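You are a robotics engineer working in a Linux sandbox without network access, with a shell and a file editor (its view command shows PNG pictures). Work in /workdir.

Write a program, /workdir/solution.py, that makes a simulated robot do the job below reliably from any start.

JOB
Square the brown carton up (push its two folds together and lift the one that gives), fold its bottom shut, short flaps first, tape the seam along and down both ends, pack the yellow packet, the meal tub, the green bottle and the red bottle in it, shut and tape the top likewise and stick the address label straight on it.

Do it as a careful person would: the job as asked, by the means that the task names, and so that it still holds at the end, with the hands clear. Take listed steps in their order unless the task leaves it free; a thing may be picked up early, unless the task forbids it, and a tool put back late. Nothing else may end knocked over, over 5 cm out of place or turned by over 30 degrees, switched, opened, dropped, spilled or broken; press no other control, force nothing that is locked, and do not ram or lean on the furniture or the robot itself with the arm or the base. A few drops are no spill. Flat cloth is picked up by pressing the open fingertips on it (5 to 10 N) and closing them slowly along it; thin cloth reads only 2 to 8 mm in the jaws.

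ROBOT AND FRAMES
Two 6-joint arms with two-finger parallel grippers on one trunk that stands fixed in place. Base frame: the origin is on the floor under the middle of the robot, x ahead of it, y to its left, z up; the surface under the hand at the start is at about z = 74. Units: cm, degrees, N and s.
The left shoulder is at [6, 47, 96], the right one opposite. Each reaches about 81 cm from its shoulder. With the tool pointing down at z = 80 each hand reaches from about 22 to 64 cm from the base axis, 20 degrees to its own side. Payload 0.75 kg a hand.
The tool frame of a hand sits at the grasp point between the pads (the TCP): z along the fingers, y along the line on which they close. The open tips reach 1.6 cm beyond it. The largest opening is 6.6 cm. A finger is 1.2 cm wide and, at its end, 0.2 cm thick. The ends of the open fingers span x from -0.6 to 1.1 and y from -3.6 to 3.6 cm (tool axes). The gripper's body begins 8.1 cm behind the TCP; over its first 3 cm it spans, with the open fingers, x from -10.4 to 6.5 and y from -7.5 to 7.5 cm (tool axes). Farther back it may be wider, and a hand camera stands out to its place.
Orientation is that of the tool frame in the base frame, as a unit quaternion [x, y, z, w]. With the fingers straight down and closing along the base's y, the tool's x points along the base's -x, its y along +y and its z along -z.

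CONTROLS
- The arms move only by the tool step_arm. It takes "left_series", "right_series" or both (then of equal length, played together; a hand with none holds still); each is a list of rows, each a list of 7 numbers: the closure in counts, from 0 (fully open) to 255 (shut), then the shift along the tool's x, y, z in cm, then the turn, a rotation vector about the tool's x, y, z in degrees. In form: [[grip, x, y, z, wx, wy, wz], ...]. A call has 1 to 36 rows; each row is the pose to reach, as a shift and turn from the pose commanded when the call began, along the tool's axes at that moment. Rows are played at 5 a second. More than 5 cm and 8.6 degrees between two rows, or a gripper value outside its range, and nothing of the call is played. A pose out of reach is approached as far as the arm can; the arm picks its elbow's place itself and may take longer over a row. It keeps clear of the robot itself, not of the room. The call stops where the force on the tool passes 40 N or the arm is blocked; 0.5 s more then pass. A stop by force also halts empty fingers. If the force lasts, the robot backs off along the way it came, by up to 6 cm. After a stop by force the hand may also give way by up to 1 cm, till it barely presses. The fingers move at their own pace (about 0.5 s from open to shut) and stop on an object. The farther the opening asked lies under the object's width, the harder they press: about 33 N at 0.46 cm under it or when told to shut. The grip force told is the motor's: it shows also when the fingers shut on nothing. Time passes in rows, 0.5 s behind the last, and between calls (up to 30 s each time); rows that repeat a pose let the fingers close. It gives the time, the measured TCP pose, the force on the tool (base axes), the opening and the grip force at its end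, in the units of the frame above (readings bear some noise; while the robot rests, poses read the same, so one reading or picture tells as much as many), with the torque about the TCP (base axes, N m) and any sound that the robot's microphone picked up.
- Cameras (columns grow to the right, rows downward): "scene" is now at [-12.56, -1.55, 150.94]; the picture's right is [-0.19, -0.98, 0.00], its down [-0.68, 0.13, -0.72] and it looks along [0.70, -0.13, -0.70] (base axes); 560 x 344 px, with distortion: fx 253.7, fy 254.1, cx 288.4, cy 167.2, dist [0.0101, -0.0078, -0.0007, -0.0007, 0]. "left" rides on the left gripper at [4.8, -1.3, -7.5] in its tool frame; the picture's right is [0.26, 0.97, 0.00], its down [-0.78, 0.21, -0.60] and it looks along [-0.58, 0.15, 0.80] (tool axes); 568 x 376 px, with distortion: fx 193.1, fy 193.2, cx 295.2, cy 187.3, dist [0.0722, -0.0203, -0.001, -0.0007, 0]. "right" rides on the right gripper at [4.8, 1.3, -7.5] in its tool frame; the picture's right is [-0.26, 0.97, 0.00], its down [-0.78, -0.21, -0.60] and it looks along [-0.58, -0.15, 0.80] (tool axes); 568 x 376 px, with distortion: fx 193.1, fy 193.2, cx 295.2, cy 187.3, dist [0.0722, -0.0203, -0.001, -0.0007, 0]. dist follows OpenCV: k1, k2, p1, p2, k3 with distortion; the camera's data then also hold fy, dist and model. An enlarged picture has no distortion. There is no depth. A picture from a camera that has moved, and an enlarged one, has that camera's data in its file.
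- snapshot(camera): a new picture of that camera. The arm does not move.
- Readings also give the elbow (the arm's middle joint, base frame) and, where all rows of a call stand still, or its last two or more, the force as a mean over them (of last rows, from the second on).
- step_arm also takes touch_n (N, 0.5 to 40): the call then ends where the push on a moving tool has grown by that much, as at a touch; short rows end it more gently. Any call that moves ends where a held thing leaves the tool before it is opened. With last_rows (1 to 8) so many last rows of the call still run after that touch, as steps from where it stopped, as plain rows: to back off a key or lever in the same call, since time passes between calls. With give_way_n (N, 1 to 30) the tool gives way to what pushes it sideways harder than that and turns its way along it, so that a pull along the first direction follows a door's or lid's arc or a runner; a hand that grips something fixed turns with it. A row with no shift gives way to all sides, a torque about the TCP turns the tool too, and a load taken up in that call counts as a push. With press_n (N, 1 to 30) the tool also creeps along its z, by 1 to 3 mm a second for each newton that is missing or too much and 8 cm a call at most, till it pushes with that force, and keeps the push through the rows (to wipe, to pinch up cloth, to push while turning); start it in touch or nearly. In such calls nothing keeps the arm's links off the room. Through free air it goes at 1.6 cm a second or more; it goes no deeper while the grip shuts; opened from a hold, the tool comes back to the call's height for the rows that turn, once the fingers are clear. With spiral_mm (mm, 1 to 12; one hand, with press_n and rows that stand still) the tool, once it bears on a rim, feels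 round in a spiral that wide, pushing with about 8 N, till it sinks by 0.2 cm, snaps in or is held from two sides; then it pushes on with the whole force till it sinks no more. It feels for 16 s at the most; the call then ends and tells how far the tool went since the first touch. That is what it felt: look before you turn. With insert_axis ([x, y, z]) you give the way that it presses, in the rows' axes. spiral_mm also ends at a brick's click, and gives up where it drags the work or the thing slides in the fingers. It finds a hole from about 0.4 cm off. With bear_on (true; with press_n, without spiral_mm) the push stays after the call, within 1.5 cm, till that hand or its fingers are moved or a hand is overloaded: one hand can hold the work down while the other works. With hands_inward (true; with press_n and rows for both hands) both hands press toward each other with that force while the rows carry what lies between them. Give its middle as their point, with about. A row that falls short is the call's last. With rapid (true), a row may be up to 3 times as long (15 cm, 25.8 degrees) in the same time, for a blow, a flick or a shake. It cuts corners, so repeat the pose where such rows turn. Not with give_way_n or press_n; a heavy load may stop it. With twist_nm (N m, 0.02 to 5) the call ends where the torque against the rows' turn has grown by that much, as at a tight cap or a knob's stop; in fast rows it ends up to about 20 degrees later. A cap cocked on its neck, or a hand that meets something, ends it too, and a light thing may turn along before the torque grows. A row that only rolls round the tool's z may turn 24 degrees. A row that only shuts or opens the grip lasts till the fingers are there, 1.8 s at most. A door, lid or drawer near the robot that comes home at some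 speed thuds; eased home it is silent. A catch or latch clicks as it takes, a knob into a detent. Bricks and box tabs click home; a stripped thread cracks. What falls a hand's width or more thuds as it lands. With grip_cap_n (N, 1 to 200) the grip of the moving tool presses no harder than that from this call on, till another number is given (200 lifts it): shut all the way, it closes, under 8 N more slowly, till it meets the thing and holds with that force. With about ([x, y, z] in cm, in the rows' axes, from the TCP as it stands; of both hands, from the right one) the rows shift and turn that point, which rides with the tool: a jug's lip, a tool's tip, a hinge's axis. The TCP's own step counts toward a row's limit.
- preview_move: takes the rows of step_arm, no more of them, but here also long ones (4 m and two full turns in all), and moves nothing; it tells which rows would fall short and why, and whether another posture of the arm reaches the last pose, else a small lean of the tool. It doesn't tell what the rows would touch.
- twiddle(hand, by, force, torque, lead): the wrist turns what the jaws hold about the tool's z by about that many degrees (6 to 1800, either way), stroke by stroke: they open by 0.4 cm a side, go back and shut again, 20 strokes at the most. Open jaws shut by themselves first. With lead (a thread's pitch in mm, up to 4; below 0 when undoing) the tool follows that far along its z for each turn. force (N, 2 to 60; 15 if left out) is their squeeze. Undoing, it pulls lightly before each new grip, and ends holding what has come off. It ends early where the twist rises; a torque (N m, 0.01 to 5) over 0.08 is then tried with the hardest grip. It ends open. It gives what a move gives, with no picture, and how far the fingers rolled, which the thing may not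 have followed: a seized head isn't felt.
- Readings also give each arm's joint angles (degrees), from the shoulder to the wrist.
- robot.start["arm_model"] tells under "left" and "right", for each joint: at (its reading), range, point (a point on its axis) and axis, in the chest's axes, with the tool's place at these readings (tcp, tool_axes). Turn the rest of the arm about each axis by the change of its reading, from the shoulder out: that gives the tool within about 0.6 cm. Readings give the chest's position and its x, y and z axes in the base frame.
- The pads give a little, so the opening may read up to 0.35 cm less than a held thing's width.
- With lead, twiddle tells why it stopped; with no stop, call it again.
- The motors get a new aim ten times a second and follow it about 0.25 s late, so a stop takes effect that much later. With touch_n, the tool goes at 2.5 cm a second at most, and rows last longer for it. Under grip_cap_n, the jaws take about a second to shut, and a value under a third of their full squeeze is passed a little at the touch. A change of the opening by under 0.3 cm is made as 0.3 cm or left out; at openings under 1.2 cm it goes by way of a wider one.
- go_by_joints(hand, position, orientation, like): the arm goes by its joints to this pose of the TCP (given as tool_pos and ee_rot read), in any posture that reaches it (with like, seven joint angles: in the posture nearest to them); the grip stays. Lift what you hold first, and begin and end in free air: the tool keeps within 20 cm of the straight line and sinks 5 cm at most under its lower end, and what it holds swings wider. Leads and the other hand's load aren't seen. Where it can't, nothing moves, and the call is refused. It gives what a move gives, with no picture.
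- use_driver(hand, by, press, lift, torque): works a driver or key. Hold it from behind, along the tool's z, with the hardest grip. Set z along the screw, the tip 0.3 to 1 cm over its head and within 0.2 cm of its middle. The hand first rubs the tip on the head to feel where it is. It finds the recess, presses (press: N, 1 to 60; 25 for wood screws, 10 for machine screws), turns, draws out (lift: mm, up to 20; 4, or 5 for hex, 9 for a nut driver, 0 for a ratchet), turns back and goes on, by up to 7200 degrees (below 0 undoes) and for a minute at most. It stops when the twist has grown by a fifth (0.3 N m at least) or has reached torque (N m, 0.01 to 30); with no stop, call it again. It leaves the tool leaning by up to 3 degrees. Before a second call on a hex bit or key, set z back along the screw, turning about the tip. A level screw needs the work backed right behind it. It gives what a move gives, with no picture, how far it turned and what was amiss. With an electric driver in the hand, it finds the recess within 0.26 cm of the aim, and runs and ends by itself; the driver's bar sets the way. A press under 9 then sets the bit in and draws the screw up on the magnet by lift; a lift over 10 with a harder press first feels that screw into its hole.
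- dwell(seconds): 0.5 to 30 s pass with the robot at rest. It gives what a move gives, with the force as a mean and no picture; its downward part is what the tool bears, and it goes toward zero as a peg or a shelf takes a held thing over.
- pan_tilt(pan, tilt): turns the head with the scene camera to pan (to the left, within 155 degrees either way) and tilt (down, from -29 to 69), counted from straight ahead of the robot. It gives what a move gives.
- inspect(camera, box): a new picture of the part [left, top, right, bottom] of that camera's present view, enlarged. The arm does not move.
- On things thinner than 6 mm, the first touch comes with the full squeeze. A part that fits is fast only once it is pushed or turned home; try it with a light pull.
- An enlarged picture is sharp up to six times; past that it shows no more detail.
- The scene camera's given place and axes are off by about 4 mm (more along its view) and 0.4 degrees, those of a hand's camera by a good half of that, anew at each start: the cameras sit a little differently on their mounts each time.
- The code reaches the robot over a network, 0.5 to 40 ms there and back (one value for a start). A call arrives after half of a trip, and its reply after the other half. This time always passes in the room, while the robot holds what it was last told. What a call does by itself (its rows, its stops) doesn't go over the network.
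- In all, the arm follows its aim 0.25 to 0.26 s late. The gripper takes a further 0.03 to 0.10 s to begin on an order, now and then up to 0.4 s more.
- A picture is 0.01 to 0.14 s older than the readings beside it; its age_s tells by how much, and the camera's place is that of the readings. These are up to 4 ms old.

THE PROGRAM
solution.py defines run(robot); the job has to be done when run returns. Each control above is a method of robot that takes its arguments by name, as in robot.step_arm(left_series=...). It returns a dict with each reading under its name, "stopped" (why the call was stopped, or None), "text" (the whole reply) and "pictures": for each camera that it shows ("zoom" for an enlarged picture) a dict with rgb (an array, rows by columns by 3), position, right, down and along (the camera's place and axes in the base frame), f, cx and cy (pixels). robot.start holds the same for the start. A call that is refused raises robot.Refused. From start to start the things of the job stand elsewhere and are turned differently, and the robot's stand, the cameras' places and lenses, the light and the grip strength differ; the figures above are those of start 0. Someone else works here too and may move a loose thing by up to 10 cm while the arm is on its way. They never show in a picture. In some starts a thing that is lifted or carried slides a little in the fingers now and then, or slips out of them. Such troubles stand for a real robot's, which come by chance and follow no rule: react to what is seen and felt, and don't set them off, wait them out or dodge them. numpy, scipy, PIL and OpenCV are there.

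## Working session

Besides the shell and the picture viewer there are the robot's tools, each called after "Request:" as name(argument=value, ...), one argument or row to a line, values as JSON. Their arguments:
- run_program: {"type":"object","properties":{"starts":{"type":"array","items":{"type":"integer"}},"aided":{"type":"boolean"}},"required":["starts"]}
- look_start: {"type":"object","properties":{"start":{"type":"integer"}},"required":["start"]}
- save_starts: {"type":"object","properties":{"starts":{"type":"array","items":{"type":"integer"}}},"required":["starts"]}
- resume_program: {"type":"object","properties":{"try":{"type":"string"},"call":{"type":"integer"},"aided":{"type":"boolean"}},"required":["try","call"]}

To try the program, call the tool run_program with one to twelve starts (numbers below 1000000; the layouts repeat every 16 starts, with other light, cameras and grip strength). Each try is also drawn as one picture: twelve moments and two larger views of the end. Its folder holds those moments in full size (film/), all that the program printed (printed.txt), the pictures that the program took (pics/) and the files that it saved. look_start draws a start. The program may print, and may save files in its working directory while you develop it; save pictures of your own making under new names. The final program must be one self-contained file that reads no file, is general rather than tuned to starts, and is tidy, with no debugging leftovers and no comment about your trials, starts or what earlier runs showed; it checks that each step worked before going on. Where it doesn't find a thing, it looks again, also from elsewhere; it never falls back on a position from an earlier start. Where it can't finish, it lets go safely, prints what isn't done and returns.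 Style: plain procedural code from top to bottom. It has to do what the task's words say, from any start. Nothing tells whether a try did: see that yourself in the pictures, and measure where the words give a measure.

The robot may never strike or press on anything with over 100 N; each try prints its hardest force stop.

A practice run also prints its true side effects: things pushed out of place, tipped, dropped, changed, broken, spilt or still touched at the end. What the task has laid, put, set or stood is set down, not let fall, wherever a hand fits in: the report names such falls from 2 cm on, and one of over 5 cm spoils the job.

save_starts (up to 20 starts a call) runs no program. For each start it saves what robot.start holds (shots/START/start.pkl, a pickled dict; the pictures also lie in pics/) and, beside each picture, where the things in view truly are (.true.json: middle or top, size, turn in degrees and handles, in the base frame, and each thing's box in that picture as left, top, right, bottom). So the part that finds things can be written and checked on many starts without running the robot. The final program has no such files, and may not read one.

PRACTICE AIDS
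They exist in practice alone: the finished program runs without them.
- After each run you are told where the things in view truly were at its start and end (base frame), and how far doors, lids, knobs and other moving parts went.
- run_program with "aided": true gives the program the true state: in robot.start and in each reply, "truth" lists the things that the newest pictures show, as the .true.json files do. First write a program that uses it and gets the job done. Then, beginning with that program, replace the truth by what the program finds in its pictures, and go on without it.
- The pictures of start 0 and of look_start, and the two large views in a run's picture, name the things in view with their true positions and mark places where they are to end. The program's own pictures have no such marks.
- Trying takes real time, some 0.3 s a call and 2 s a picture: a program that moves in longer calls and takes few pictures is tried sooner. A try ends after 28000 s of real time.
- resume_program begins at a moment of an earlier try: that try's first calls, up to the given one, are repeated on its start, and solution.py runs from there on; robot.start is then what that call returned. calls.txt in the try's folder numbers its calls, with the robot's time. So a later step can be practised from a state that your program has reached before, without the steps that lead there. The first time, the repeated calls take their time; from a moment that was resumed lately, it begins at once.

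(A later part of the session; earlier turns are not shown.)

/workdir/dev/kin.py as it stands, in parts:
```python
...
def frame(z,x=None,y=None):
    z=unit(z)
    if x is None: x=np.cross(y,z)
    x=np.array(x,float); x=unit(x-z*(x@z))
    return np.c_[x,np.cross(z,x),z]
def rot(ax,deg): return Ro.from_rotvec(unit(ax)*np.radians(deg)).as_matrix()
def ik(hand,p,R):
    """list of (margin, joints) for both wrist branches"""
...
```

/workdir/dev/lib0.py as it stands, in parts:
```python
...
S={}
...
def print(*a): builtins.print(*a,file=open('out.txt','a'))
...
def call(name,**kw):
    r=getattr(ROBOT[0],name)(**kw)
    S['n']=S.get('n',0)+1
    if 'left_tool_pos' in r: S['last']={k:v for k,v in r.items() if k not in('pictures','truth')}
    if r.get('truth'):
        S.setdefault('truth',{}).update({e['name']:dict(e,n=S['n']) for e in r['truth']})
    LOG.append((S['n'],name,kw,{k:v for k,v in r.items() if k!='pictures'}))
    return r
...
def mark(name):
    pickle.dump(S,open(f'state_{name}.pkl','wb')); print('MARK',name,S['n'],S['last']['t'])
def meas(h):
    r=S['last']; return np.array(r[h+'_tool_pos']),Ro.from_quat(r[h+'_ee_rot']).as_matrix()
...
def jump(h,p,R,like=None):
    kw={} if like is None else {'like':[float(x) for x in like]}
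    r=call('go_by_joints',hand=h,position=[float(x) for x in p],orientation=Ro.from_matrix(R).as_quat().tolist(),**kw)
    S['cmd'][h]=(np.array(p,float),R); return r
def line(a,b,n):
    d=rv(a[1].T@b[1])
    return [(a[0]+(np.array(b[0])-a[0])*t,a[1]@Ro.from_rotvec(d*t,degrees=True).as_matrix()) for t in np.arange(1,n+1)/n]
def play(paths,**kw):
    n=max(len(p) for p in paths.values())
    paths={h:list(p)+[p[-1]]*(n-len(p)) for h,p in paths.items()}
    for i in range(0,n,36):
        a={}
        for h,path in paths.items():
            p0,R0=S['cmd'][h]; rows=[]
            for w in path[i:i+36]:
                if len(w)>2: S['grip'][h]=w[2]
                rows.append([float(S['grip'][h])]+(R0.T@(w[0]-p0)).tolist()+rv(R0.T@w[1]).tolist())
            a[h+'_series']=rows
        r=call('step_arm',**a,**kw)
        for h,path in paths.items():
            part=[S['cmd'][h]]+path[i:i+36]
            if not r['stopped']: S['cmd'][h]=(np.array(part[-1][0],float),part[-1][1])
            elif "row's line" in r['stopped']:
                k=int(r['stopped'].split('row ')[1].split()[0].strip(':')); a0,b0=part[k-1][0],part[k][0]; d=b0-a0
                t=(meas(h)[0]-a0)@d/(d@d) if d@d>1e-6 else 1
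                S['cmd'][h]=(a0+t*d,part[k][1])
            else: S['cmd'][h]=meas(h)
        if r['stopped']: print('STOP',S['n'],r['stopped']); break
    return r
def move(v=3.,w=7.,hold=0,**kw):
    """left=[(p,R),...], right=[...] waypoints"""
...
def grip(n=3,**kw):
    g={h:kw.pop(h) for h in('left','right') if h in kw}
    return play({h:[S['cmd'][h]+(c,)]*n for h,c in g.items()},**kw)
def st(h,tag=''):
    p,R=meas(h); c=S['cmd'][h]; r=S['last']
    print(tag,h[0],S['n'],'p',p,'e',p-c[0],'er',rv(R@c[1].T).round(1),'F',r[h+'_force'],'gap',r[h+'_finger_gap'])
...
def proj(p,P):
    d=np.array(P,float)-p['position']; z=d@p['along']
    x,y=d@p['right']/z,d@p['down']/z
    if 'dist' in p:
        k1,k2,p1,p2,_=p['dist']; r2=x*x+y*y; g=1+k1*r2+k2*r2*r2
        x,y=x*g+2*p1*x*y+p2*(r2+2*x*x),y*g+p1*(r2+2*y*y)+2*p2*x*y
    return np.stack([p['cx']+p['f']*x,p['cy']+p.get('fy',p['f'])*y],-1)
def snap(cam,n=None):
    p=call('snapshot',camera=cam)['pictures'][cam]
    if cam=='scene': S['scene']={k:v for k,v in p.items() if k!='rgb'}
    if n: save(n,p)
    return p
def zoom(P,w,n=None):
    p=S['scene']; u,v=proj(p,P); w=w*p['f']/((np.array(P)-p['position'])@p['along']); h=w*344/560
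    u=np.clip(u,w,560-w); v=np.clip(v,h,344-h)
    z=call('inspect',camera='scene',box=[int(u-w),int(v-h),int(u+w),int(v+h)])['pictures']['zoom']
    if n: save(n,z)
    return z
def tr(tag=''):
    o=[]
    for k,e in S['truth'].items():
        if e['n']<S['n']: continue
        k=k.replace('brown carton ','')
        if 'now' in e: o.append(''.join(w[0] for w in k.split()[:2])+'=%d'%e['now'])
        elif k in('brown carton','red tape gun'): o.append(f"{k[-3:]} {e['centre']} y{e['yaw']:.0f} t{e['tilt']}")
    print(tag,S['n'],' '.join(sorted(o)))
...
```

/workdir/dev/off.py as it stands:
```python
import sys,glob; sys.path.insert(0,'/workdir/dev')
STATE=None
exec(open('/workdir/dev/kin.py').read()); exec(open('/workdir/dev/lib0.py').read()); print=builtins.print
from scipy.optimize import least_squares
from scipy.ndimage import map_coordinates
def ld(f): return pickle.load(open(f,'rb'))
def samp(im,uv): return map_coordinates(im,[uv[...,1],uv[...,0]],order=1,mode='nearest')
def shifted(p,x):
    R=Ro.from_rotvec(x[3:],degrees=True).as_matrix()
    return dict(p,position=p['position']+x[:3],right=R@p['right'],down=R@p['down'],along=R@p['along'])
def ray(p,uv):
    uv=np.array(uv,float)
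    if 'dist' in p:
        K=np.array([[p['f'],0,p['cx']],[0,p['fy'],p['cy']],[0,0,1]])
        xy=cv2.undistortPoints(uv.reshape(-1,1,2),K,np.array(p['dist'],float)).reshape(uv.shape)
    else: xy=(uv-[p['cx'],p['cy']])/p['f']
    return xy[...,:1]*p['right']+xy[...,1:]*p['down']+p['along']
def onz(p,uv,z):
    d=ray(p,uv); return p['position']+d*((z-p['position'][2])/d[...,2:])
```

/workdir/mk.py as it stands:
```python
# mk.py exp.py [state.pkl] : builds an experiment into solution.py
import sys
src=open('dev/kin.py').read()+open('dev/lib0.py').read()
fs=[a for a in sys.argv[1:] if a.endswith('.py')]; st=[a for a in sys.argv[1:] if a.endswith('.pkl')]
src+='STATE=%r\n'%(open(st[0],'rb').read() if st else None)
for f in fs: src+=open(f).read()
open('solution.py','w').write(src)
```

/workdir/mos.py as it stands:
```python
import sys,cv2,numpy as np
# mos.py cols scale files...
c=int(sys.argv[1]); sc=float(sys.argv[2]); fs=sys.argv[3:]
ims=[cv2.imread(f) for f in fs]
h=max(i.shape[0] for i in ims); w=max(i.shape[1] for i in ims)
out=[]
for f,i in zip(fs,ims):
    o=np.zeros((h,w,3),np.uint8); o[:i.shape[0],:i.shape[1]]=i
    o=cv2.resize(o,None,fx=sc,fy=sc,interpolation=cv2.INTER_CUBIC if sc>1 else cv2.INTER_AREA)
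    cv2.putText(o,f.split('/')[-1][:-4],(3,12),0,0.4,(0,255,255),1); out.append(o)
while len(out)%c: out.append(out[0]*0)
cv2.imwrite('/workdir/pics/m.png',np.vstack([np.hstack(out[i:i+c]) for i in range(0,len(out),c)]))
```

```bash
cd /workdir/dev; cat >> off.py <<'E'
import json
def ldpic(f):
    p={k:(np.array(v) if isinstance(v,list) else v) for k,v in json.load(open(f[:-4]+'.json')).items()}
    p['rgb']=cv2.imread(f)[...,::-1]; return p
def rect(p,c,yaw,z,xr,yr,k=20):
    U,V=np.meshgrid(np.arange(xr[0],xr[1],1/k),np.arange(yr[1],yr[0],-1/k))
    a=np.radians(yaw); G=np.stack([c[0]+U*np.cos(a)-V*np.sin(a),c[1]+U*np.sin(a)+V*np.cos(a),U*0+z],-1)
    uv=(proj(p,G)-.5).astype('f4'); im=cv2.remap(p['rgb'],uv[...,0],uv[...,1],cv2.INTER_CUBIC)[...,::-1].copy()
    for x in range(int(xr[0]),int(xr[1])+1):
        for y in range(int(yr[0]),int(yr[1])+1):
            q=(int((x-xr[0])*k),int((yr[1]-y)*k))
            cv2.circle(im,q,2 if x%5==0 and y%5==0 else 0,(255,255,255),-1)
            if x%5==0 and y%5==0: cv2.putText(im,f'{x},{y}',(q[0]+3,q[1]-3),0,.35,(255,255,255),1)
    return im
E
ls ../runs/005_start6/pics/*zoom.png | head -5; python3 - <<'E'
from off import *
fs=sorted(glob.glob('../runs/005_start6/pics/*zoom.png'))
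p=ldpic(fs[0]); p['position']=p['position']+[.45,0,0]
h=ldpic(fs[3])
a=rect(p,(51.4,-42.1),10,79.3,(-18,18),(-9,9),24); b=rect(h,(51.4,-42.1),10,79.3,(-18,18),(-9,9),24)
c=rect(p,(51.4,-42.1),10,78.3,(-18,18),(-9,9),24); d=rect(h,(51.4,-42.1),10,74.2,(-18,18),(-9,9),24)
cv2.imwrite('../pics/m.png',np.clip(np.vstack([np.hstack([a,b]),np.hstack([c,d])])*1.3,0,255))
E
```

```text
../runs/005_start6/pics/004_zoom.png
../runs/005_start6/pics/006_zoom.png
../runs/005_start6/pics/008_zoom.png
../runs/005_start6/pics/012_zoom.png
../runs/005_start6/pics/018_zoom.png[ WARN:0@0.374] global loadsave.cpp:1063 imwrite_ Unsupported depth image for selected encoder is fallbacked to CV_8U.
```

View /workdir/pics/m.png

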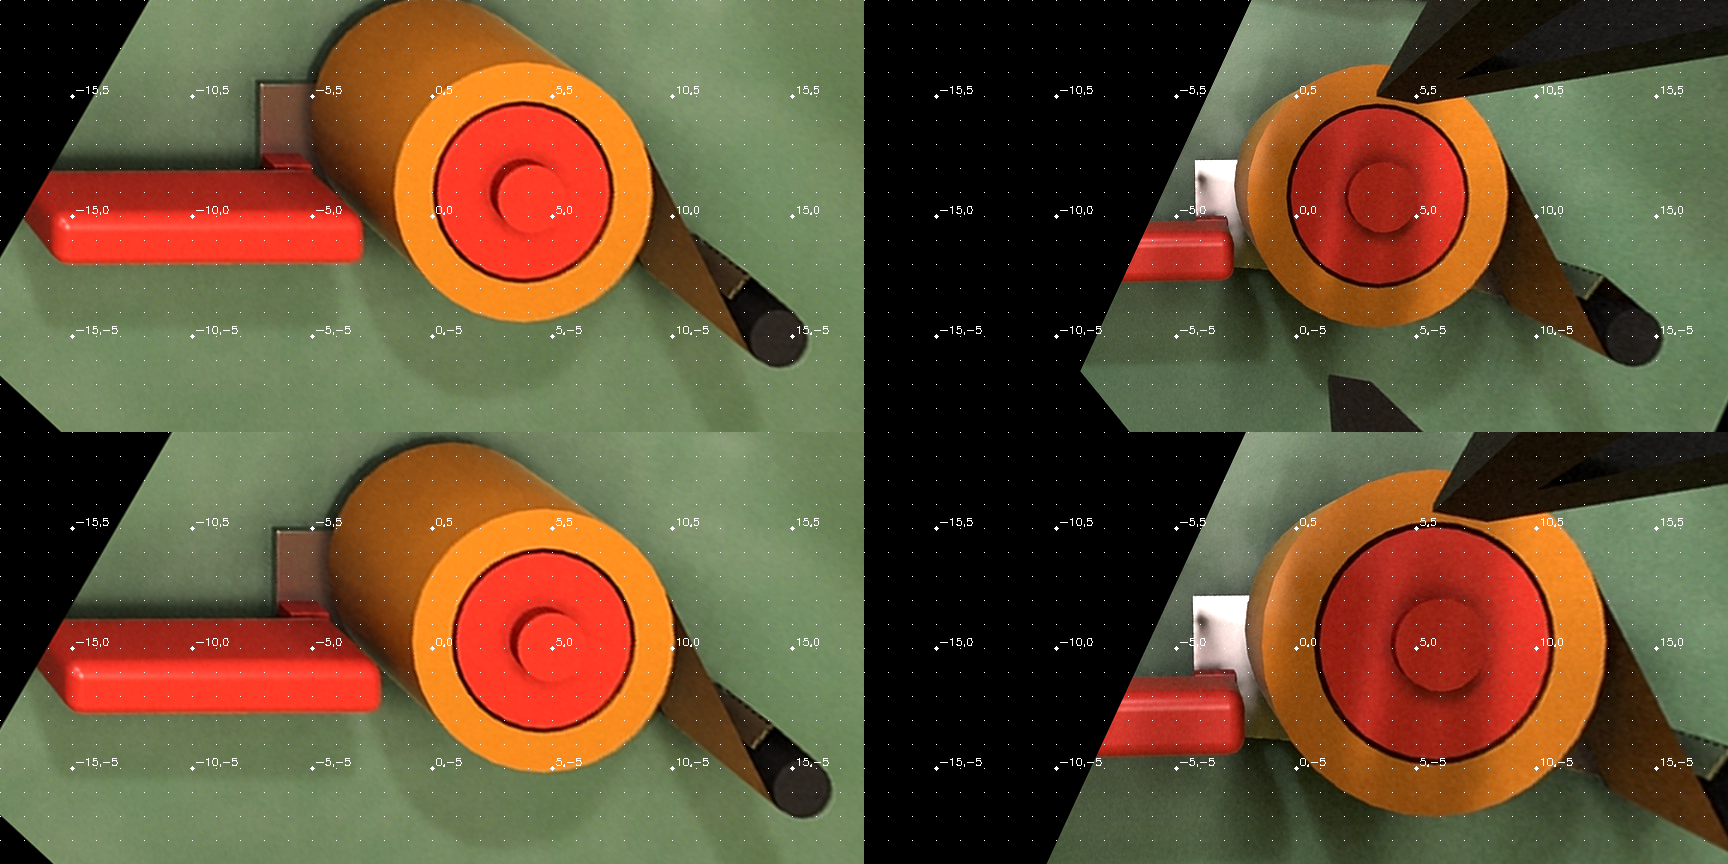

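```bash
cd /workdir; cat > dev/e3.py <<'E'
def settle(h,p,R,n=2):
    for i in range(n):
        m,Rm=meas(h); c,Rc=S['cmd'][h]
        move(**{h:(c+(np.array(p)-m),R@Rm.T@Rc)})
def main():
    D=frame([0,0,-1],[-1,0,0])
    jump('left',[25,50,105],D)
    call('pan_tilt',pan=-25,tilt=45); snap('scene')
    G=rot([0,0,1],10); g0=np.array([51.4,-42.1,76.9])
    gp=np.array([-4.0,-1.7,-.8]); P=g0+G@gp; R=G@D
    jump('right',P+[0,0,10],R); move(right=(P+[0,0,4],R)); settle('right',P+[0,0,4],R,1); st('right')
    c,Rc=S['cmd']['right']; move(right=(c-[0,0,4],Rc),v=1.5); st('right')
    grip(right=255,n=5); st('right'); print(S['last']['right_gripper_force'],S['last']['right_wrist_torque'])
    move(right=(P+[0,0,10],R),v=1); st('right');print(S['last']['right_wrist_torque'])
    zoom([50,-42,85],24,'a1'); tr(); snap('right','a2'); tr()
    call('dwell',seconds=3); snap('right'); tr()
    def U(psi,t=np.array([0,1.,0])):
        a=np.radians(psi); dn=np.array([0,0,-1.])
        x=np.cos(a)*dn+np.sin(a)*t; y=np.sin(a)*dn-np.cos(a)*t
        return np.c_[x,y,np.cross(x,y)]
    def at(r,psi):
        G=U(psi); return np.array(r)+G@(gp-[14.2,-5.05,0]),G@D
    move(right=[(P+[0,0,24],R),at([50,-40,84],-45)],v=2,w=5); st('right'); print(S['last']['right_joint angles'],S['last']['right_wrist_torque'])
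    zoom([50,-35,92],28,'a3'); tr(); snap('right','a4'); tr()
    mark('up')
E
python3 mk.py dev/e3.py
cat > last.sh <<'E'
#!/bin/bash
# last.sh cols scale pattern : prints out.txt of the newest run and makes the mosaic
cd /workdir; cd $(ls -d runs/*/ | tail -1); pwd; cat out.txt; tail -5 printed.txt; [ -n "$1" ] && python3 ../../mos.py $1 $2 $3
E
chmod +x last.sh
```

```text
(no output)
```

Request:
run_program(
  starts=[6],
  aided=true,
)

```text
start 6: the program ran to its end; ended at 24 s after 17 calls; force stops 0; side effects: order gun is still touched; picture: runs/008_start6/film.png
truly, at the start (base frame, cm): brown carton middle [50.0, -4.0, 74.2], turned -90.0 degrees; yellow packet middle [54.6, 31.7, 75.7], turned -180.0 degrees; brown carton inside top [45.3, -4.0, 81.8], turned -90.0 degrees; meal tub middle [49.8, 24.4, 76.2], turned 177.0 degrees; green bottle middle [33.6, 21.8, 78.2], turned -9.0 degrees; red bottle middle [49.0, 13.8, 78.2], turned 50.0 degrees; address label middle [61.0, 17.0, 81.5], turned -90.0 degrees; brown carton left bottom flap middle [41.3, -0.5, 74.8], turned to 0.0 degrees (shut 90.0, open 0.0); brown carton front bottom flap middle [40.9, -4.0, 74.2], turned to 0.0 degrees (shut 90.0, open 0.0); brown carton back bottom flap middle [40.9, -19.0, 75.1], turned to 0.0 degrees (shut 90.0, open 0.0); brown carton left wall middle [50.0, -0.5, 74.8], turned to 2.0 degrees (shut 90.0, open 0.0); label feeder middle [63.6, 17.0, 77.7], turned -90.0 degrees; brown carton back wall middle [50.0, -19.0, 75.1], turned to 178.0 degrees (shut 90.0, open 0.0); brown carton left top flap middle [58.7, -0.5, 74.8], turned to 0.0 degrees (shut 90.0, open 0.0)
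truly, at the end (base frame, cm): brown carton middle [50.0, -4.0, 74.2], turned -90.0 degrees; yellow packet middle [54.6, 31.7, 75.7], turned -180.0 degrees; brown carton inside top [45.3, -4.0, 81.8], turned -90.0 degrees; meal tub middle [49.8, 24.4, 76.2], turned 177.0 degrees; green bottle middle [33.6, 21.8, 78.2], turned -9.0 degrees; red bottle middle [49.0, 13.8, 78.2], turned 50.0 degrees; address label middle [61.0, 17.0, 81.5], turned -90.0 degrees; red tape gun middle [52.7, -36.5, 96.8], turned -38.0 degrees; brown carton back wall middle [50.0, -19.0, 75.1], turned to 178.0 degrees (shut 90.0, open 0.0); brown carton right bottom flap middle [41.3, -22.5, 74.4], turned to -0.0 degrees (shut 90.0, open 0.0); brown carton back bottom flap middle [40.9, -19.0, 75.1], turned to 0.0 degrees (shut 90.0, open 0.0); brown carton back top flap middle [59.1, -19.0, 75.1], turned to 0.0 degrees (shut 90.0, open 0.0); brown carton front bottom flap middle [40.9, -4.0, 74.2], turned to 0.0 degrees (shut 90.0, open 0.0); brown carton front top flap middle [59.1, -4.0, 74.2], turned to 0.0 degrees (shut 90.0, open 0.0); brown carton left wall middle [50.0, -0.5, 74.8], turned to 2.0 degrees (shut 90.0, open 0.0); brown carton left bottom flap middle [41.3, -0.5, 74.8], turned to 0.0 degrees (shut 90.0, open 0.0)
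truly, parts that move: brown carton left bottom flap turns from 90 (shut) to 0 (open) degrees: 0 at the start, 0 to 0 on the way, 0 at the end; brown carton front bottom flap turns from 90 (shut) to 0 (open) degrees: 0 at the start, 0 to 0 on the way, 0 at the end; brown carton back bottom flap turns from 90 (shut) to 0 (open) degrees: 0 at the start, 0 to 0 on the way, 0 at the end; brown carton left wall turns from 90 (shut) to 0 (open) degrees: 2 at the start, 2 to 2 on the way, 2 at the end; brown carton back wall turns from 90 (shut) to 0 (open) degrees: 178 at the start, 178 to 178 on the way, 178 at the end; brown carton left top flap turns from 90 (shut) to 0 (open) degrees: 0 at the start, 0 to 0 on the way, 0 at the end; brown carton back top flap turns from 90 (shut) to 0 (open) degrees: 0 at the start, 0 to 0 on the way, 0 at the end; brown carton front top flap turns from 90 (shut) to 0 (open) degrees: 0 at the start, 0 to 0 on the way, 0 at the end
```

```bash
cd /workdir; ./last.sh 2 .9 'a?.png'
```

```text
/workdir/runs/008_start6
 r 6 p [ 47.58 -44.36  79.84] e [-0.46  0.21 -0.45] er [ 0.  1. -0.] F [1.1, 0.7, 1.1] gap 6.59
 r 7 p [ 47.71 -44.36  76.  ] e [-0.33  0.21 -0.29] er [-0.1  0.7 -0. ] F [-0.2, -0.4, 4.1] gap 6.59
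 r 8 p [ 47.76 -44.39  75.99] e [-0.28  0.18 -0.3 ] er [ 0.1  0.6 -0. ] F [-2.9, 0.8, 5.6] gap 2.19
26.2 [0.36, -0.11, -0.01]
 r 9 p [ 46.61 -44.57  84.19] e [-1.15 -0.1  -1.91] er [-0.4  2.8  0.3] F [-1.1, -0.3, -7.6] gap 2.19
[-0.03, 0.06, 0.06]
 10 bb=0 bt=0 bw=178 fb=0 ft=0 gun [50.7, -42.1, 83.0] y10 t26 ton [50.0, -4.0, 74.2] y-90 t0
 11 bb=0 bt=0 bw=178 fb=0 gun [50.7, -42.1, 83.0] y10 t26 rb=0 rw=2 ton [50.0, -4.0, 74.2] y-90 t0
 13 bb=0 bt=0 bw=178 fb=0 gun [50.7, -42.1, 83.1] y10 t27 rb=0 rw=2 ton [50.0, -4.0, 74.2] y-90 t0
 r 15 p [ 50.15 -32.74  98.24] e [-0.65 -3.24 -1.  ] er [-20.2   8.4  21.2] F [1.5, -0.1, 0.3] gap 2.18
[16.7, 3.7, 0.0, 137.1, 175.6, 39.0, -60.7] [0.07, 0.38, 0.04]
 16 bb=0 bt=0 bw=178 fb=0 ft=0 gun [52.7, -36.5, 96.8] y-38 t93 lw=2 rb=0 rw=2 ton [50.0, -4.0, 74.2] y-90 t0
 17 bb=0 bt=0 bw=178 fb=0 ft=0 gun [52.7, -36.5, 96.8] y-38 t93 lb=0 lw=2 rb=0 ton [50.0, -4.0, 74.2] y-90 t0
MARK up 17 23.6
real 38
```

View /workdir/pics/m.png

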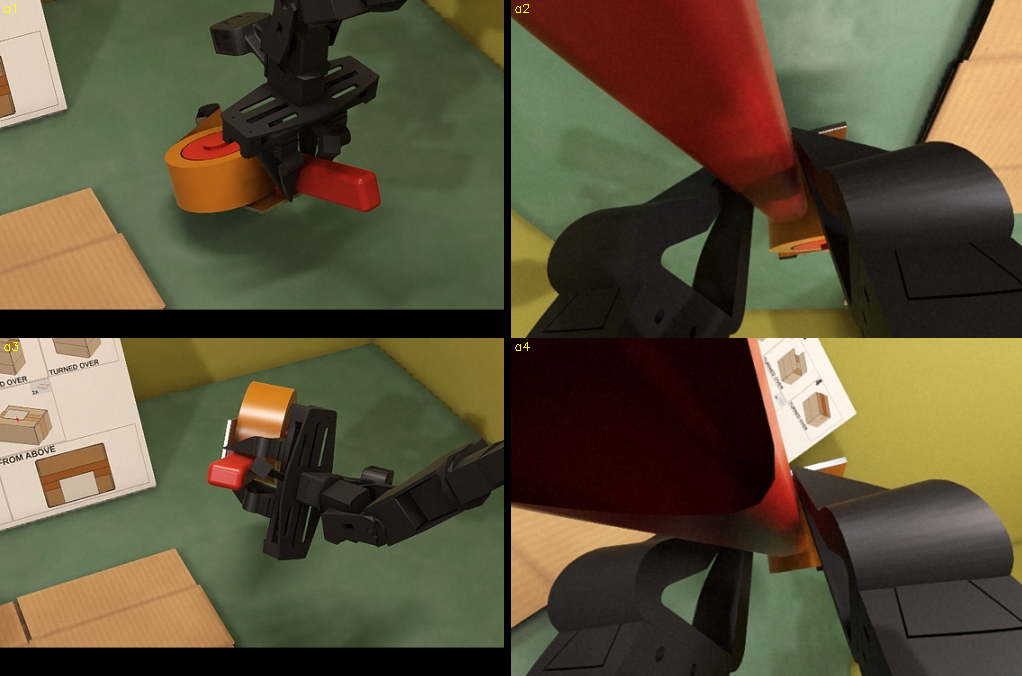

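```bash
cd /workdir
cat >> dev/lib0.py <<'E'
def settle(h,p,R,n=1):
    for i in range(n):
        m,Rm=meas(h); c,Rc=S['cmd'][h]
        move(**{h:(c+(np.array(p)-m),R@Rm.T@Rc)})
D=frame([0,0,-1],[-1,0,0]); X,Y,Z=np.eye(3)
def tip(p,R): return (np.array(p,float)-R@[.25,0,1.6],R)
def jmp(h,p,R,b=0):
    m,q=ik(h,p,R)[b]; return jump(h,p,R,q)
def rel(h,d,**kw):
    c,R=S['cmd'][h]; return move(**{h:(c+d,R)},**kw)
E
cat > dev/e4.py <<'E'
def main():
    call('pan_tilt',pan=-15,tilt=48); snap('scene')
    G=rot(Z,10); g0=np.array([51.4,-42.1,76.9])
    P=g0+G@[-5,-1.7,-.5]; R=G@D
    jmp('right',P+[0,0,10],R); move(right=(P,R),v=2); grip(right=255,n=4)
    move(right=[(P+[0,0,1.5],R),(P+[0,-24,1.5],R),(P+[0,-24,0],R)],v=2); grip(right=0); rel('right',[0,0,12])
    R=frame([.1,.1,-1],y=[-1,1,0])
    move(right=tip([50,-18,80],R)); rel('right',[0,0,-7],v=.5,touch_n=6); st('right'); rel('right',[0,0,-.2]); st('right')
    rel('right',[-5,-10,0],v=1); st('right'); rel('right',[0,0,6])
    zoom([45,-20,80],32,'a0'); tr()
    c=np.array(S['truth']['brown carton']['centre'])
    RL=frame([0,-1,-1],y=[1,0,0]); RR=frame([0,.7,-1],y=[-1,0,0]); print(RL[:,0],RR[:,0])
    jmp('left',*tip(c+[0,12.5,15],RL)); move(left=tip(c+[0,12.5,4],RL)); rel('left',[0,0,-6],v=.5,touch_n=4); st('left'); print(S['last']['left_joint angles'])
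    jmp('right',*tip(c+[0,-28,10],RR)); move(right=tip(c+[0,-28,4],RR)); rel('right',[0,0,-6],v=.5,touch_n=4); st('right'); print(S['last']['right_joint angles'])
    zoom([45,-20,80],32,'a1'); tr(); S['c']=c; mark('sq')
E
python3 mk.py dev/e4.py
```

```text
(no output)
```

Request:
run_program(
  starts=[6],
  aided=true,
)

```text
start 6: the program ran to its end; ended at 34 s after 21 calls; force stops 0; side effects: order fruit is still touched; picture: runs/009_start6/film.png
truly, at the start (base frame, cm): brown carton middle [50.0, -4.0, 74.2], turned -90.0 degrees; yellow packet middle [54.6, 31.7, 75.7], turned -180.0 degrees; brown carton inside top [45.3, -4.0, 81.8], turned -90.0 degrees; meal tub middle [49.8, 24.4, 76.2], turned 177.0 degrees; green bottle middle [33.6, 21.8, 78.2], turned -9.0 degrees; red bottle middle [49.0, 13.8, 78.2], turned 50.0 degrees; address label middle [61.0, 17.0, 81.5], turned -90.0 degrees; brown carton left bottom flap middle [41.3, -0.5, 74.8], turned to 0.0 degrees (shut 90.0, open 0.0); brown carton front bottom flap middle [40.9, -4.0, 74.2], turned to 0.0 degrees (shut 90.0, open 0.0); brown carton back bottom flap middle [40.9, -19.0, 75.1], turned to 0.0 degrees (shut 90.0, open 0.0); brown carton left wall middle [50.0, -0.5, 74.8], turned to 2.0 degrees (shut 90.0, open 0.0); label feeder middle [63.6, 17.0, 77.7], turned -90.0 degrees; brown carton back wall middle [50.0, -19.0, 75.1], turned to 178.0 degrees (shut 90.0, open 0.0); brown carton left top flap middle [58.7, -0.5, 74.8], turned to 0.0 degrees (shut 90.0, open 0.0)
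truly, at the end (base frame, cm): brown carton middle [47.6, -8.1, 74.2], turned -90.0 degrees; yellow packet middle [54.6, 31.7, 75.7], turned -180.0 degrees; brown carton inside top [42.9, -8.1, 81.8], turned -90.0 degrees; meal tub middle [49.8, 24.4, 76.2], turned 177.0 degrees; green bottle middle [33.6, 21.8, 78.2], turned -9.0 degrees; red bottle middle [49.0, 13.9, 78.3], turned 50.0 degrees; address label middle [61.0, 17.0, 81.5], turned -90.0 degrees; brown carton right wall middle [47.7, -26.6, 74.4], turned to 2.0 degrees (shut 90.0, open 0.0); brown carton left wall middle [47.5, -4.6, 74.8], turned to 2.0 degrees (shut 90.0, open 0.0); brown carton right bottom flap middle [38.9, -26.6, 74.4], turned to 0.1 degrees (shut 90.0, open 0.0); brown carton left bottom flap middle [38.8, -4.6, 74.8], turned to 0.0 degrees (shut 90.0, open 0.0); brown carton back wall middle [47.7, -23.1, 75.1], turned to 178.0 degrees (shut 90.0, open 0.0); brown carton left top flap middle [56.3, -4.5, 74.8], turned to 0.0 degrees (shut 90.0, open 0.0); brown carton back bottom flap middle [38.5, -23.1, 75.1], turned to 0.0 degrees (shut 90.0, open 0.0); brown carton front bottom flap middle [38.4, -8.1, 74.2], turned to 0.0 degrees (shut 90.0, open 0.0); brown carton back top flap middle [56.8, -23.0, 75.1], turned to 0.0 degrees (shut 90.0, open 0.0)
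truly, parts that move: brown carton left bottom flap turns from 90 (shut) to 0 (open) degrees: 0 at the start, 0 to 0 on the way, 0 at the end; brown carton front bottom flap turns from 90 (shut) to 0 (open) degrees: 0 at the start, 0 to 0 on the way, 0 at the end; brown carton back bottom flap turns from 90 (shut) to 0 (open) degrees: 0 at the start, 0 to 0 on the way, 0 at the end; brown carton left wall turns from 90 (shut) to 0 (open) degrees: 2 at the start, 2 to 2 on the way, 2 at the end; brown carton back wall turns from 90 (shut) to 0 (open) degrees: 178 at the start, 178 to 178 on the way, 178 at the end; brown carton left top flap turns from 90 (shut) to 0 (open) degrees: 0 at the start, 0 to 0 on the way, 0 at the end; brown carton back top flap turns from 90 (shut) to 0 (open) degrees: 0 at the start, 0 to 0 on the way, 0 at the end; brown carton front top flap turns from 90 (shut) to 0 (open) degrees: 0 at the start, 0 to 0 on the way, -0 at the end
```

```bash
cd /workdir; ./last.sh 2 1 'a?.png'
```

```text
/workdir/runs/009_start6
STOP 10 stopped in row 11 (right hand): the force on the tool changed by as much as was asked; the commanded pose now lies on the row's line, as far along as the tool got
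 r 10 p [ 49.78 -18.03  76.9 ] e [-0.24 -0.05  0.  ] er [-0.3  0.4  0.1] F [-0.6, -1.4, 1.8] gap 6.58
 r 11 p [ 49.78 -18.02  76.92] e [-0.24 -0.04  0.22] er [-0.3  0.4  0.1] F [-3.1, -1.5, 2.7] gap 6.59
 r 12 p [ 44.72 -27.57  76.72] e [-0.3   0.41  0.02] er [-0.2  0.8  0. ] F [5.7, 3.7, -2.7] gap 6.58
 14 bb=0 bt=0 bw=178 fb=0 ft=0 lb=0 lt=0 lw=2 rb=0 ton [47.6, -8.1, 74.2] y-90 t0
[ 0.    0.71 -0.71] [-0.   -0.82 -0.57]
STOP 17 stopped in row 3 (left hand): the force on the tool changed by as much as was asked; the commanded pose now lies on the row's line, as far along as the tool got
 l 17 p [47.01  5.47 77.96] e [-0.59  0.12  0.  ] er [ 0.5  0.9 -0.3] F [0.8, -1.3, -0.2] gap 6.59
[33.7, 48.7, 0.0, 80.8, 62.1, 41.8, -101.6]
STOP 20 stopped in row 8 (right hand): the force on the tool changed by as much as was asked; the commanded pose now lies on the row's line, as far along as the tool got
 r 20 p [ 47.02 -36.73  76.1 ] e [-0.58  0.08  0.  ] er [-0.1  1.3  0.2] F [2.3, 1.1, -3.3] gap 6.59
[-1.6, 37.6, 0.0, 104.5, 47.0, 51.3, -126.0]
 21 bb=0 bt=0 bw=178 fb=0 ft=0 lb=0 lt=0 lw=2 rb=0 ton [47.6, -8.1, 74.2] y-90 t0
MARK sq 21 34.3
real 41
```

View /workdir/pics/m.png

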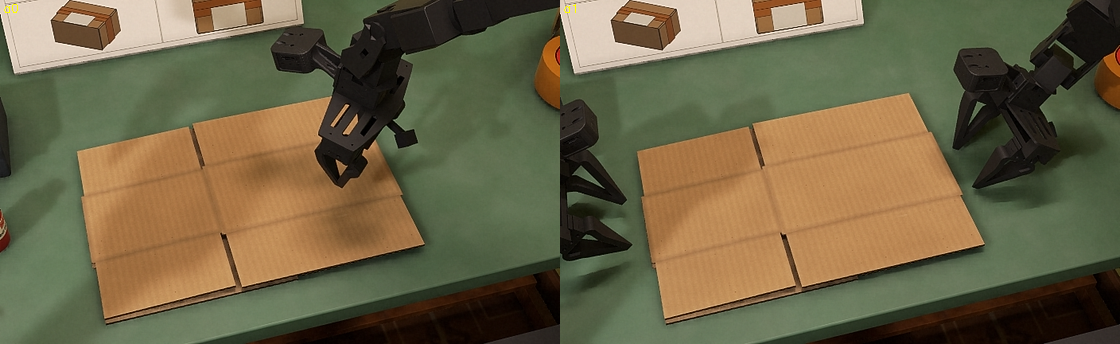

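```bash
cd /workdir; python3 - <<'E'
s=open('dev/e4.py').read()
s=s.replace("; rel('right',[0,0,-.2]); st('right')","; r=grip(right=0,n=5,press_n=8); print(r['text'][:200]); st('right')").replace("rel('right',[-5,-10,0],v=1)","r=rel('right',[-5,-11,0],v=1,press_n=8); print([k for k in r if 'left' not in k])")
s+='''
    rel('left',[0,-1.3,.2]); rel('right',[0,0,.3])
    h=c+[0,-11,0.3]
    def arc(t,r=14.3): return tip(h+[0,-r*np.cos(np.radians(t)),r*np.sin(np.radians(t))],RR)
    move(right=arc(0),v=.5); st('right'); st('left')
    for i,(a,b) in enumerate([(0,20),(20,60),(60,90)]):
        move(right=[arc(t) for t in range(a+4,b+1,4)]); st('right'); st('left')
        zoom([45,-20,80],32,f'a{2+i}'); tr()
    mark('s90')
    rel('right',[0,-12,0],v=1); zoom([45,-20,80],32,'a5'); tr()
    call('dwell',seconds=10); snap('scene'); tr()
'''
open('dev/e4.py','w').write(s)
s=open('dev/lib0.py').read()
s=s.replace("print('STOP',S['n'],r['stopped'])","print('STOP',S['n'],r['stopped'][11:].split('; the comm')[0].replace('the force on the tool changed by as much as was asked','touch'))")
open('dev/lib0.py','w').write(s)
E
python3 mk.py dev/e4.py
```

```text
(no output)
```

Request:
run_program(
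  starts=[6],
  aided=true,
)

```text
start 6: the program ran to its end; ended at 59 s after 34 calls; force stops 0; side effects: none; picture: runs/010_start6/film.png
truly, at the start (base frame, cm): brown carton middle [50.0, -4.0, 74.2], turned -90.0 degrees; yellow packet middle [54.6, 31.7, 75.7], turned -180.0 degrees; brown carton inside top [45.3, -4.0, 81.8], turned -90.0 degrees; meal tub middle [49.8, 24.4, 76.2], turned 177.0 degrees; green bottle middle [33.6, 21.8, 78.2], turned -9.0 degrees; red bottle middle [49.0, 13.8, 78.2], turned 50.0 degrees; address label middle [61.0, 17.0, 81.5], turned -90.0 degrees; brown carton left bottom flap middle [41.3, -0.5, 74.8], turned to 0.0 degrees (shut 90.0, open 0.0); brown carton front bottom flap middle [40.9, -4.0, 74.2], turned to 0.0 degrees (shut 90.0, open 0.0); brown carton back bottom flap middle [40.9, -19.0, 75.1], turned to 0.0 degrees (shut 90.0, open 0.0); brown carton left wall middle [50.0, -0.5, 74.8], turned to 2.0 degrees (shut 90.0, open 0.0); label feeder middle [63.6, 17.0, 77.7], turned -90.0 degrees; brown carton back wall middle [50.0, -19.0, 75.1], turned to 178.0 degrees (shut 90.0, open 0.0); brown carton left top flap middle [58.7, -0.5, 74.8], turned to 0.0 degrees (shut 90.0, open 0.0)
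truly, at the end (base frame, cm): brown carton middle [46.3, -11.8, 74.2], turned -90.0 degrees; yellow packet middle [54.6, 31.7, 75.7], turned -180.0 degrees; brown carton inside top [41.6, -11.7, 81.8], turned -90.0 degrees; meal tub middle [49.8, 24.4, 76.2], turned 177.0 degrees; green bottle middle [33.6, 21.8, 78.2], turned -9.0 degrees; red bottle middle [49.0, 13.8, 78.2], turned 50.0 degrees; address label middle [61.0, 17.0, 81.5], turned -90.0 degrees; brown carton left wall middle [46.4, -8.3, 74.8], turned to 2.0 degrees (shut 90.0, open 0.0); brown carton left bottom flap middle [37.6, -8.2, 74.8], turned to 0.0 degrees (shut 90.0, open 0.0); brown carton left top flap middle [55.1, -8.3, 74.8], turned to 0.0 degrees (shut 90.0, open 0.0); brown carton front bottom flap middle [37.2, -11.7, 74.2], turned to 0.0 degrees (shut 90.0, open 0.0); brown carton front top flap middle [55.5, -11.9, 74.2], turned to -0.0 degrees (shut 90.0, open 0.0); brown carton back wall middle [46.2, -26.8, 75.1], turned to 178.0 degrees (shut 90.0, open 0.0); brown carton right bottom flap middle [37.4, -30.2, 74.4], turned to 0.1 degrees (shut 90.0, open 0.0); brown carton right top flap middle [54.9, -30.4, 74.4], turned to 0.1 degrees (shut 90.0, open 0.0); brown carton back bottom flap middle [37.1, -26.7, 75.1], turned to 0.0 degrees (shut 90.0, open 0.0)
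truly, parts that move: brown carton left bottom flap turns from 90 (shut) to 0 (open) degrees: 0 at the start, 0 to 0 on the way, 0 at the end; brown carton front bottom flap turns from 90 (shut) to 0 (open) degrees: 0 at the start, 0 to 0 on the way, 0 at the end; brown carton back bottom flap turns from 90 (shut) to 0 (open) degrees: 0 at the start, 0 to 0 on the way, 0 at the end; brown carton left wall turns from 90 (shut) to 0 (open) degrees: 2 at the start, 2 to 2 on the way, 2 at the end; brown carton back wall turns from 90 (shut) to 0 (open) degrees: 178 at the start, 178 to 178 on the way, 178 at the end; brown carton left top flap turns from 90 (shut) to 0 (open) degrees: 0 at the start, 0 to 0 on the way, 0 at the end; brown carton back top flap turns from 90 (shut) to 0 (open) degrees: 0 at the start, 0 to 0 on the way, 0 at the end; brown carton front top flap turns from 90 (shut) to 0 (open) degrees: 0 at the start, 0 to 0 on the way, -0 at the end
```

```bash
cd /workdir; ./last.sh 3 .8 'a?.png'
```

```text
/workdir/runs/010_start6
STOP 10 row 11 (right hand): touch
 r 10 p [ 49.79 -18.13  76.89] e [-0.23 -0.15  0.  ] er [-0.3  0.4  0. ] F [1.0, -0.5, 0.8] gap 6.58
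t: 21.5
left_tool_pos: [34.92, 23.0, 104.61]
left_ee_rot: [0.002, 1.0, 0.007, -0.008]
left_force: [-1.0, 0.8, 0.0]
left_mean force: [-0.31, 0.51, -0.1]
left_wrist_torque: [-0.01, -0.01, -0.02]
left_fi
 r 11 p [ 50.   -18.02  76.9 ] e [-0.02 -0.04  0.01] er [-0.1  0.   0.2] F [-8.1, -5.4, 11.4] gap 6.59
['stopped', 'text', 't', 'right_tool_pos', 'right_ee_rot', 'right_force', 'right_wrist_torque', 'right_finger_gap', 'right_gripper_force', 'right_joint angles', 'right_elbow', "right joints allow a turn about the tool's z of", 'chest position', 'chest axes', 'head pan, tilt', 'truth', 'pictures']
 r 12 p [ 46.11 -26.76  76.9 ] e [1.09 2.22 0.01] er [ 1.9 -2.5  0.1] F [6.6, 8.3, 12.7] gap 6.59
 14 bb=0 bt=0 bw=178 fb=0 ft=0 lb=0 lt=0 lw=2 rb=0 ton [46.1, -12.3, 74.2] y-89 t0
[ 0.    0.71 -0.71] [-0.   -0.82 -0.57]
STOP 17 row 6 (left hand): touch
 l 17 p [45.25  1.5  76.17] e [-0.85  0.35  0.  ] er [ 1.6  1.3 -0.4] F [2.5, -2.3, -3.1] gap 6.59
[38.7, 52.6, 0.0, 76.2, 60.8, 38.9, -96.4]
STOP 20 row 8 (right hand): touch
 r 20 p [ 45.46 -40.84  76.11] e [-0.64  0.17  0.  ] er [0.1 1.3 0.3] F [1.2, 0.8, -0.9] gap 6.59
[-7.6, 36.2, 0.0, 107.6, 45.2, 52.9, -131.0]
 21 bb=0 bt=0 bw=178 fb=0 ft=0 lb=0 lt=0 lw=2 rb=0 ton [46.1, -12.3, 74.2] y-89 t0
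MARK sq 21 35.7
 r 24 p [ 45.76 -39.04  76.1 ] e [-0.34 -0.73  0.15] er [-0.3  1.1 -0.3] F [3.8, -3.2, -0.7] gap 6.58
 l 24 p [45.38  0.43 76.53] e [-0.72  0.58  0.16] er [ 1.6  1.  -0.3] F [-6.9, 6.1, 2.3] gap 6.59
 r 25 p [ 45.76 -37.75  80.73] e [-0.34 -0.3  -0.12] er [-0.2  1.4  0. ] F [6.6, 0.0, -5.3] gap 6.58
 l 25 p [45.38  0.41 76.54] e [-0.72  0.56  0.17] er [ 1.5  1.1 -0.3] F [-5.4, 5.5, 2.6] gap 6.59
 26 bb=0 bt=0 bw=178 fb=0 ft=0 lb=0 lt=0 lw=2 rb=0 ton [46.3, -11.8, 74.2] y-90 t0
 r 27 p [ 45.42 -31.55  87.75] e [-0.68 -0.39 -0.59] er [-0.6  2.3  0.1] F [-0.4, -0.6, -4.1] gap 6.58
 l 27 p [45.38  0.38 76.55] e [-0.72  0.53  0.18] er [ 1.4  1.  -0.3] F [-5.1, 4.7, 3.2] gap 6.59
 28 bb=0 bt=0 bw=178 fb=0 ft=0 lb=0 lt=0 lw=2 rb=0 ton [46.3, -11.8, 74.2] y-90 t0
 r 29 p [ 45.55 -24.9   90.14] e [-0.55 -0.39 -0.11] er [-0.7  1.9  0.3] F [-3.8, -0.9, -1.8] gap 6.58
 l 29 p [45.38  0.36 76.55] e [-0.72  0.51  0.18] er [ 1.4  1.  -0.3] F [-5.9, 4.0, 2.8] gap 6.59
 30 bb=0 bt=0 bw=178 fb=0 ft=0 lb=0 lt=0 lw=2 rb=0 ton [46.3, -11.8, 74.2] y-90 t0
MARK s90 30 45.1
 32 bb=0 bt=0 bw=178 fb=0 ft=0 lb=0 lt=0 lw=2 rb=0 ton [46.3, -11.8, 74.2] y-90 t0
 34 bb=0 bt=0 bw=178 fb=0 ft=0 lb=0 lt=0 lw=2 rb=0 ton [46.3, -11.8, 74.2] y-90 t0
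real 82
```

View /workdir/pics/m.png

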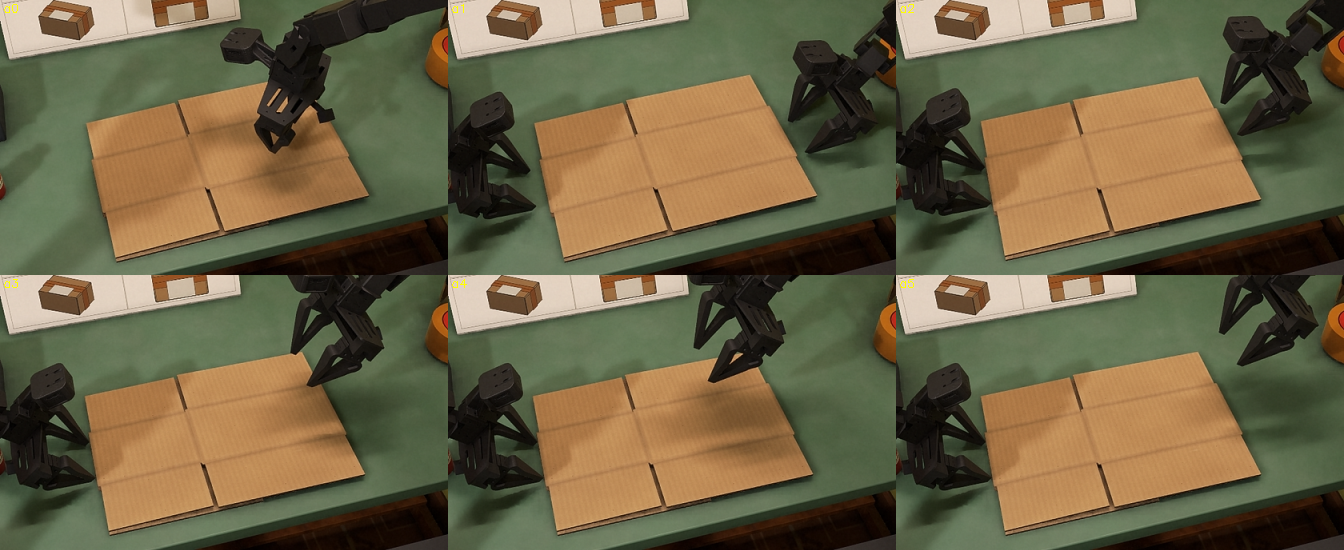

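```bash
cd /workdir; cat > dev/e5.py <<'E'
def main():
    c=S['c']; RL=frame([0,-1,-1],y=[1,0,0]); RR=frame([0,.7,-1],y=[-1,0,0])
    h=c+[0,-11,0.3]
    def arc(t,r=12.7): return tip(h+[0.5,-r*np.cos(np.radians(t)),14.6*np.sin(np.radians(t))],rot(X,min(t,50))@RR)
    move(right=arc(0),left=(S['cmd']['left'][0]+[.6,-3.3,0],RL),v=.5); st('right'); st('left')
    for i,(a,b) in enumerate([(0,21),(21,60),(60,87)]):
        move(right=[arc(t) for t in range(a+3,b+1,3)]); st('right'); st('left')
        zoom([45,-20,80],32,f'a{2+i}'); tr()
    mark('s90')
    rel('right',[0,-12,0],v=1); zoom([45,-20,80],32,'a5'); tr()
    call('dwell',seconds=10); snap('scene'); tr()
E
python3 mk.py dev/e5.py runs/010_start6/state_sq.pkl
```

```text
(no output)
```

Request:
resume_program(
  try="010_start6",
  call=21,
  aided=true,
)

```text
start 6: the program ran to its end; ended at 58 s after 11 calls; force stops 0; side effects: none; picture: runs/011_start6/film.png
truly, at the start (base frame, cm): brown carton middle [50.0, -4.0, 74.2], turned -90.0 degrees; yellow packet middle [54.6, 31.7, 75.7], turned -180.0 degrees; brown carton inside top [45.3, -4.0, 81.8], turned -90.0 degrees; meal tub middle [49.8, 24.4, 76.2], turned 177.0 degrees; green bottle middle [33.6, 21.8, 78.2], turned -9.0 degrees; red bottle middle [49.0, 13.8, 78.2], turned 50.0 degrees; address label middle [61.0, 17.0, 81.5], turned -90.0 degrees; brown carton left bottom flap middle [41.3, -0.5, 74.8], turned to 0.0 degrees (shut 90.0, open 0.0); brown carton front bottom flap middle [40.9, -4.0, 74.2], turned to 0.0 degrees (shut 90.0, open 0.0); brown carton back bottom flap middle [40.9, -19.0, 75.1], turned to 0.0 degrees (shut 90.0, open 0.0); brown carton left wall middle [50.0, -0.5, 74.8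], turned to 2.0 degrees (shut 90.0, open 0.0); label feeder middle [63.6, 17.0, 77.7], turned -90.0 degrees; brown carton back wall middle [50.0, -19.0, 75.1], turned to 178.0 degrees (shut 90.0, open 0.0); brown carton left top flap middle [58.7, -0.5, 74.8], turned to 0.0 degrees (shut 90.0, open 0.0)
truly, at the end (base frame, cm): brown carton middle [48.8, -10.4, 74.2], turned -92.0 degrees; yellow packet middle [54.6, 31.7, 75.7], turned -180.0 degrees; brown carton inside top [44.1, -10.2, 81.9], turned -92.0 degrees; meal tub middle [49.8, 24.4, 76.2], turned 177.0 degrees; green bottle middle [33.6, 21.8, 78.2], turned -9.0 degrees; red bottle middle [49.0, 13.8, 78.2], turned 50.0 degrees; address label middle [61.0, 17.0, 81.5], turned -90.0 degrees; brown carton left wall middle [48.9, -6.9, 74.8], turned to 2.0 degrees (shut 90.0, open 0.0); brown carton left bottom flap middle [40.2, -6.6, 74.8], turned to 0.2 degrees (shut 90.0, open 0.0); brown carton left top flap middle [57.7, -7.2, 74.8], turned to 0.2 degrees (shut 90.0, open 0.0); brown carton front bottom flap middle [39.7, -10.1, 74.2], turned to -0.0 degrees (shut 90.0, open 0.0); brown carton front top flap middle [57.9, -10.7, 74.2], turned to -0.0 degrees (shut 90.0, open 0.0); label feeder middle [63.6, 17.0, 77.7], turned -90.0 degrees; red tape gun middle [51.1, -65.7, 76.9], turned 10.0 degrees; brown carton right bottom flap middle [39.4, -28.6, 74.4], turned to -0.0 degrees (shut 90.0, open 0.0); brown carton back wall middle [48.3, -25.4, 75.1], turned to 178.0 degrees (shut 90.0, open 0.0)
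truly, parts that move: brown carton left bottom flap turns from 90 (shut) to 0 (open) degrees: 0 at the start, 0 to 0.2 on the way, 0.2 at the end; brown carton front bottom flap turns from 90 (shut) to 0 (open) degrees: 0 at the start, 0 to 0 on the way, -0 at the end; brown carton back bottom flap turns from 90 (shut) to 0 (open) degrees: 0 at the start, 0 to 0 on the way, 0 at the end; brown carton left wall turns from 90 (shut) to 0 (open) degrees: 2 at the start, 2 to 2 on the way, 2 at the end; brown carton back wall turns from 90 (shut) to 0 (open) degrees: 178 at the start, 178 to 178 on the way, 178 at the end; brown carton left top flap turns from 90 (shut) to 0 (open) degrees: 0 at the start, 0 to 0.2 on the way, 0.2 at the end; brown carton back top flap turns from 90 (shut) to 0 (open) degrees: 0 at the start, 0 to 0 on the way, 0 at the end; brown carton front top flap turns from 90 (shut) to 0 (open) degrees: 0 at the start, 0 to 0 on the way, -0 at the end
```

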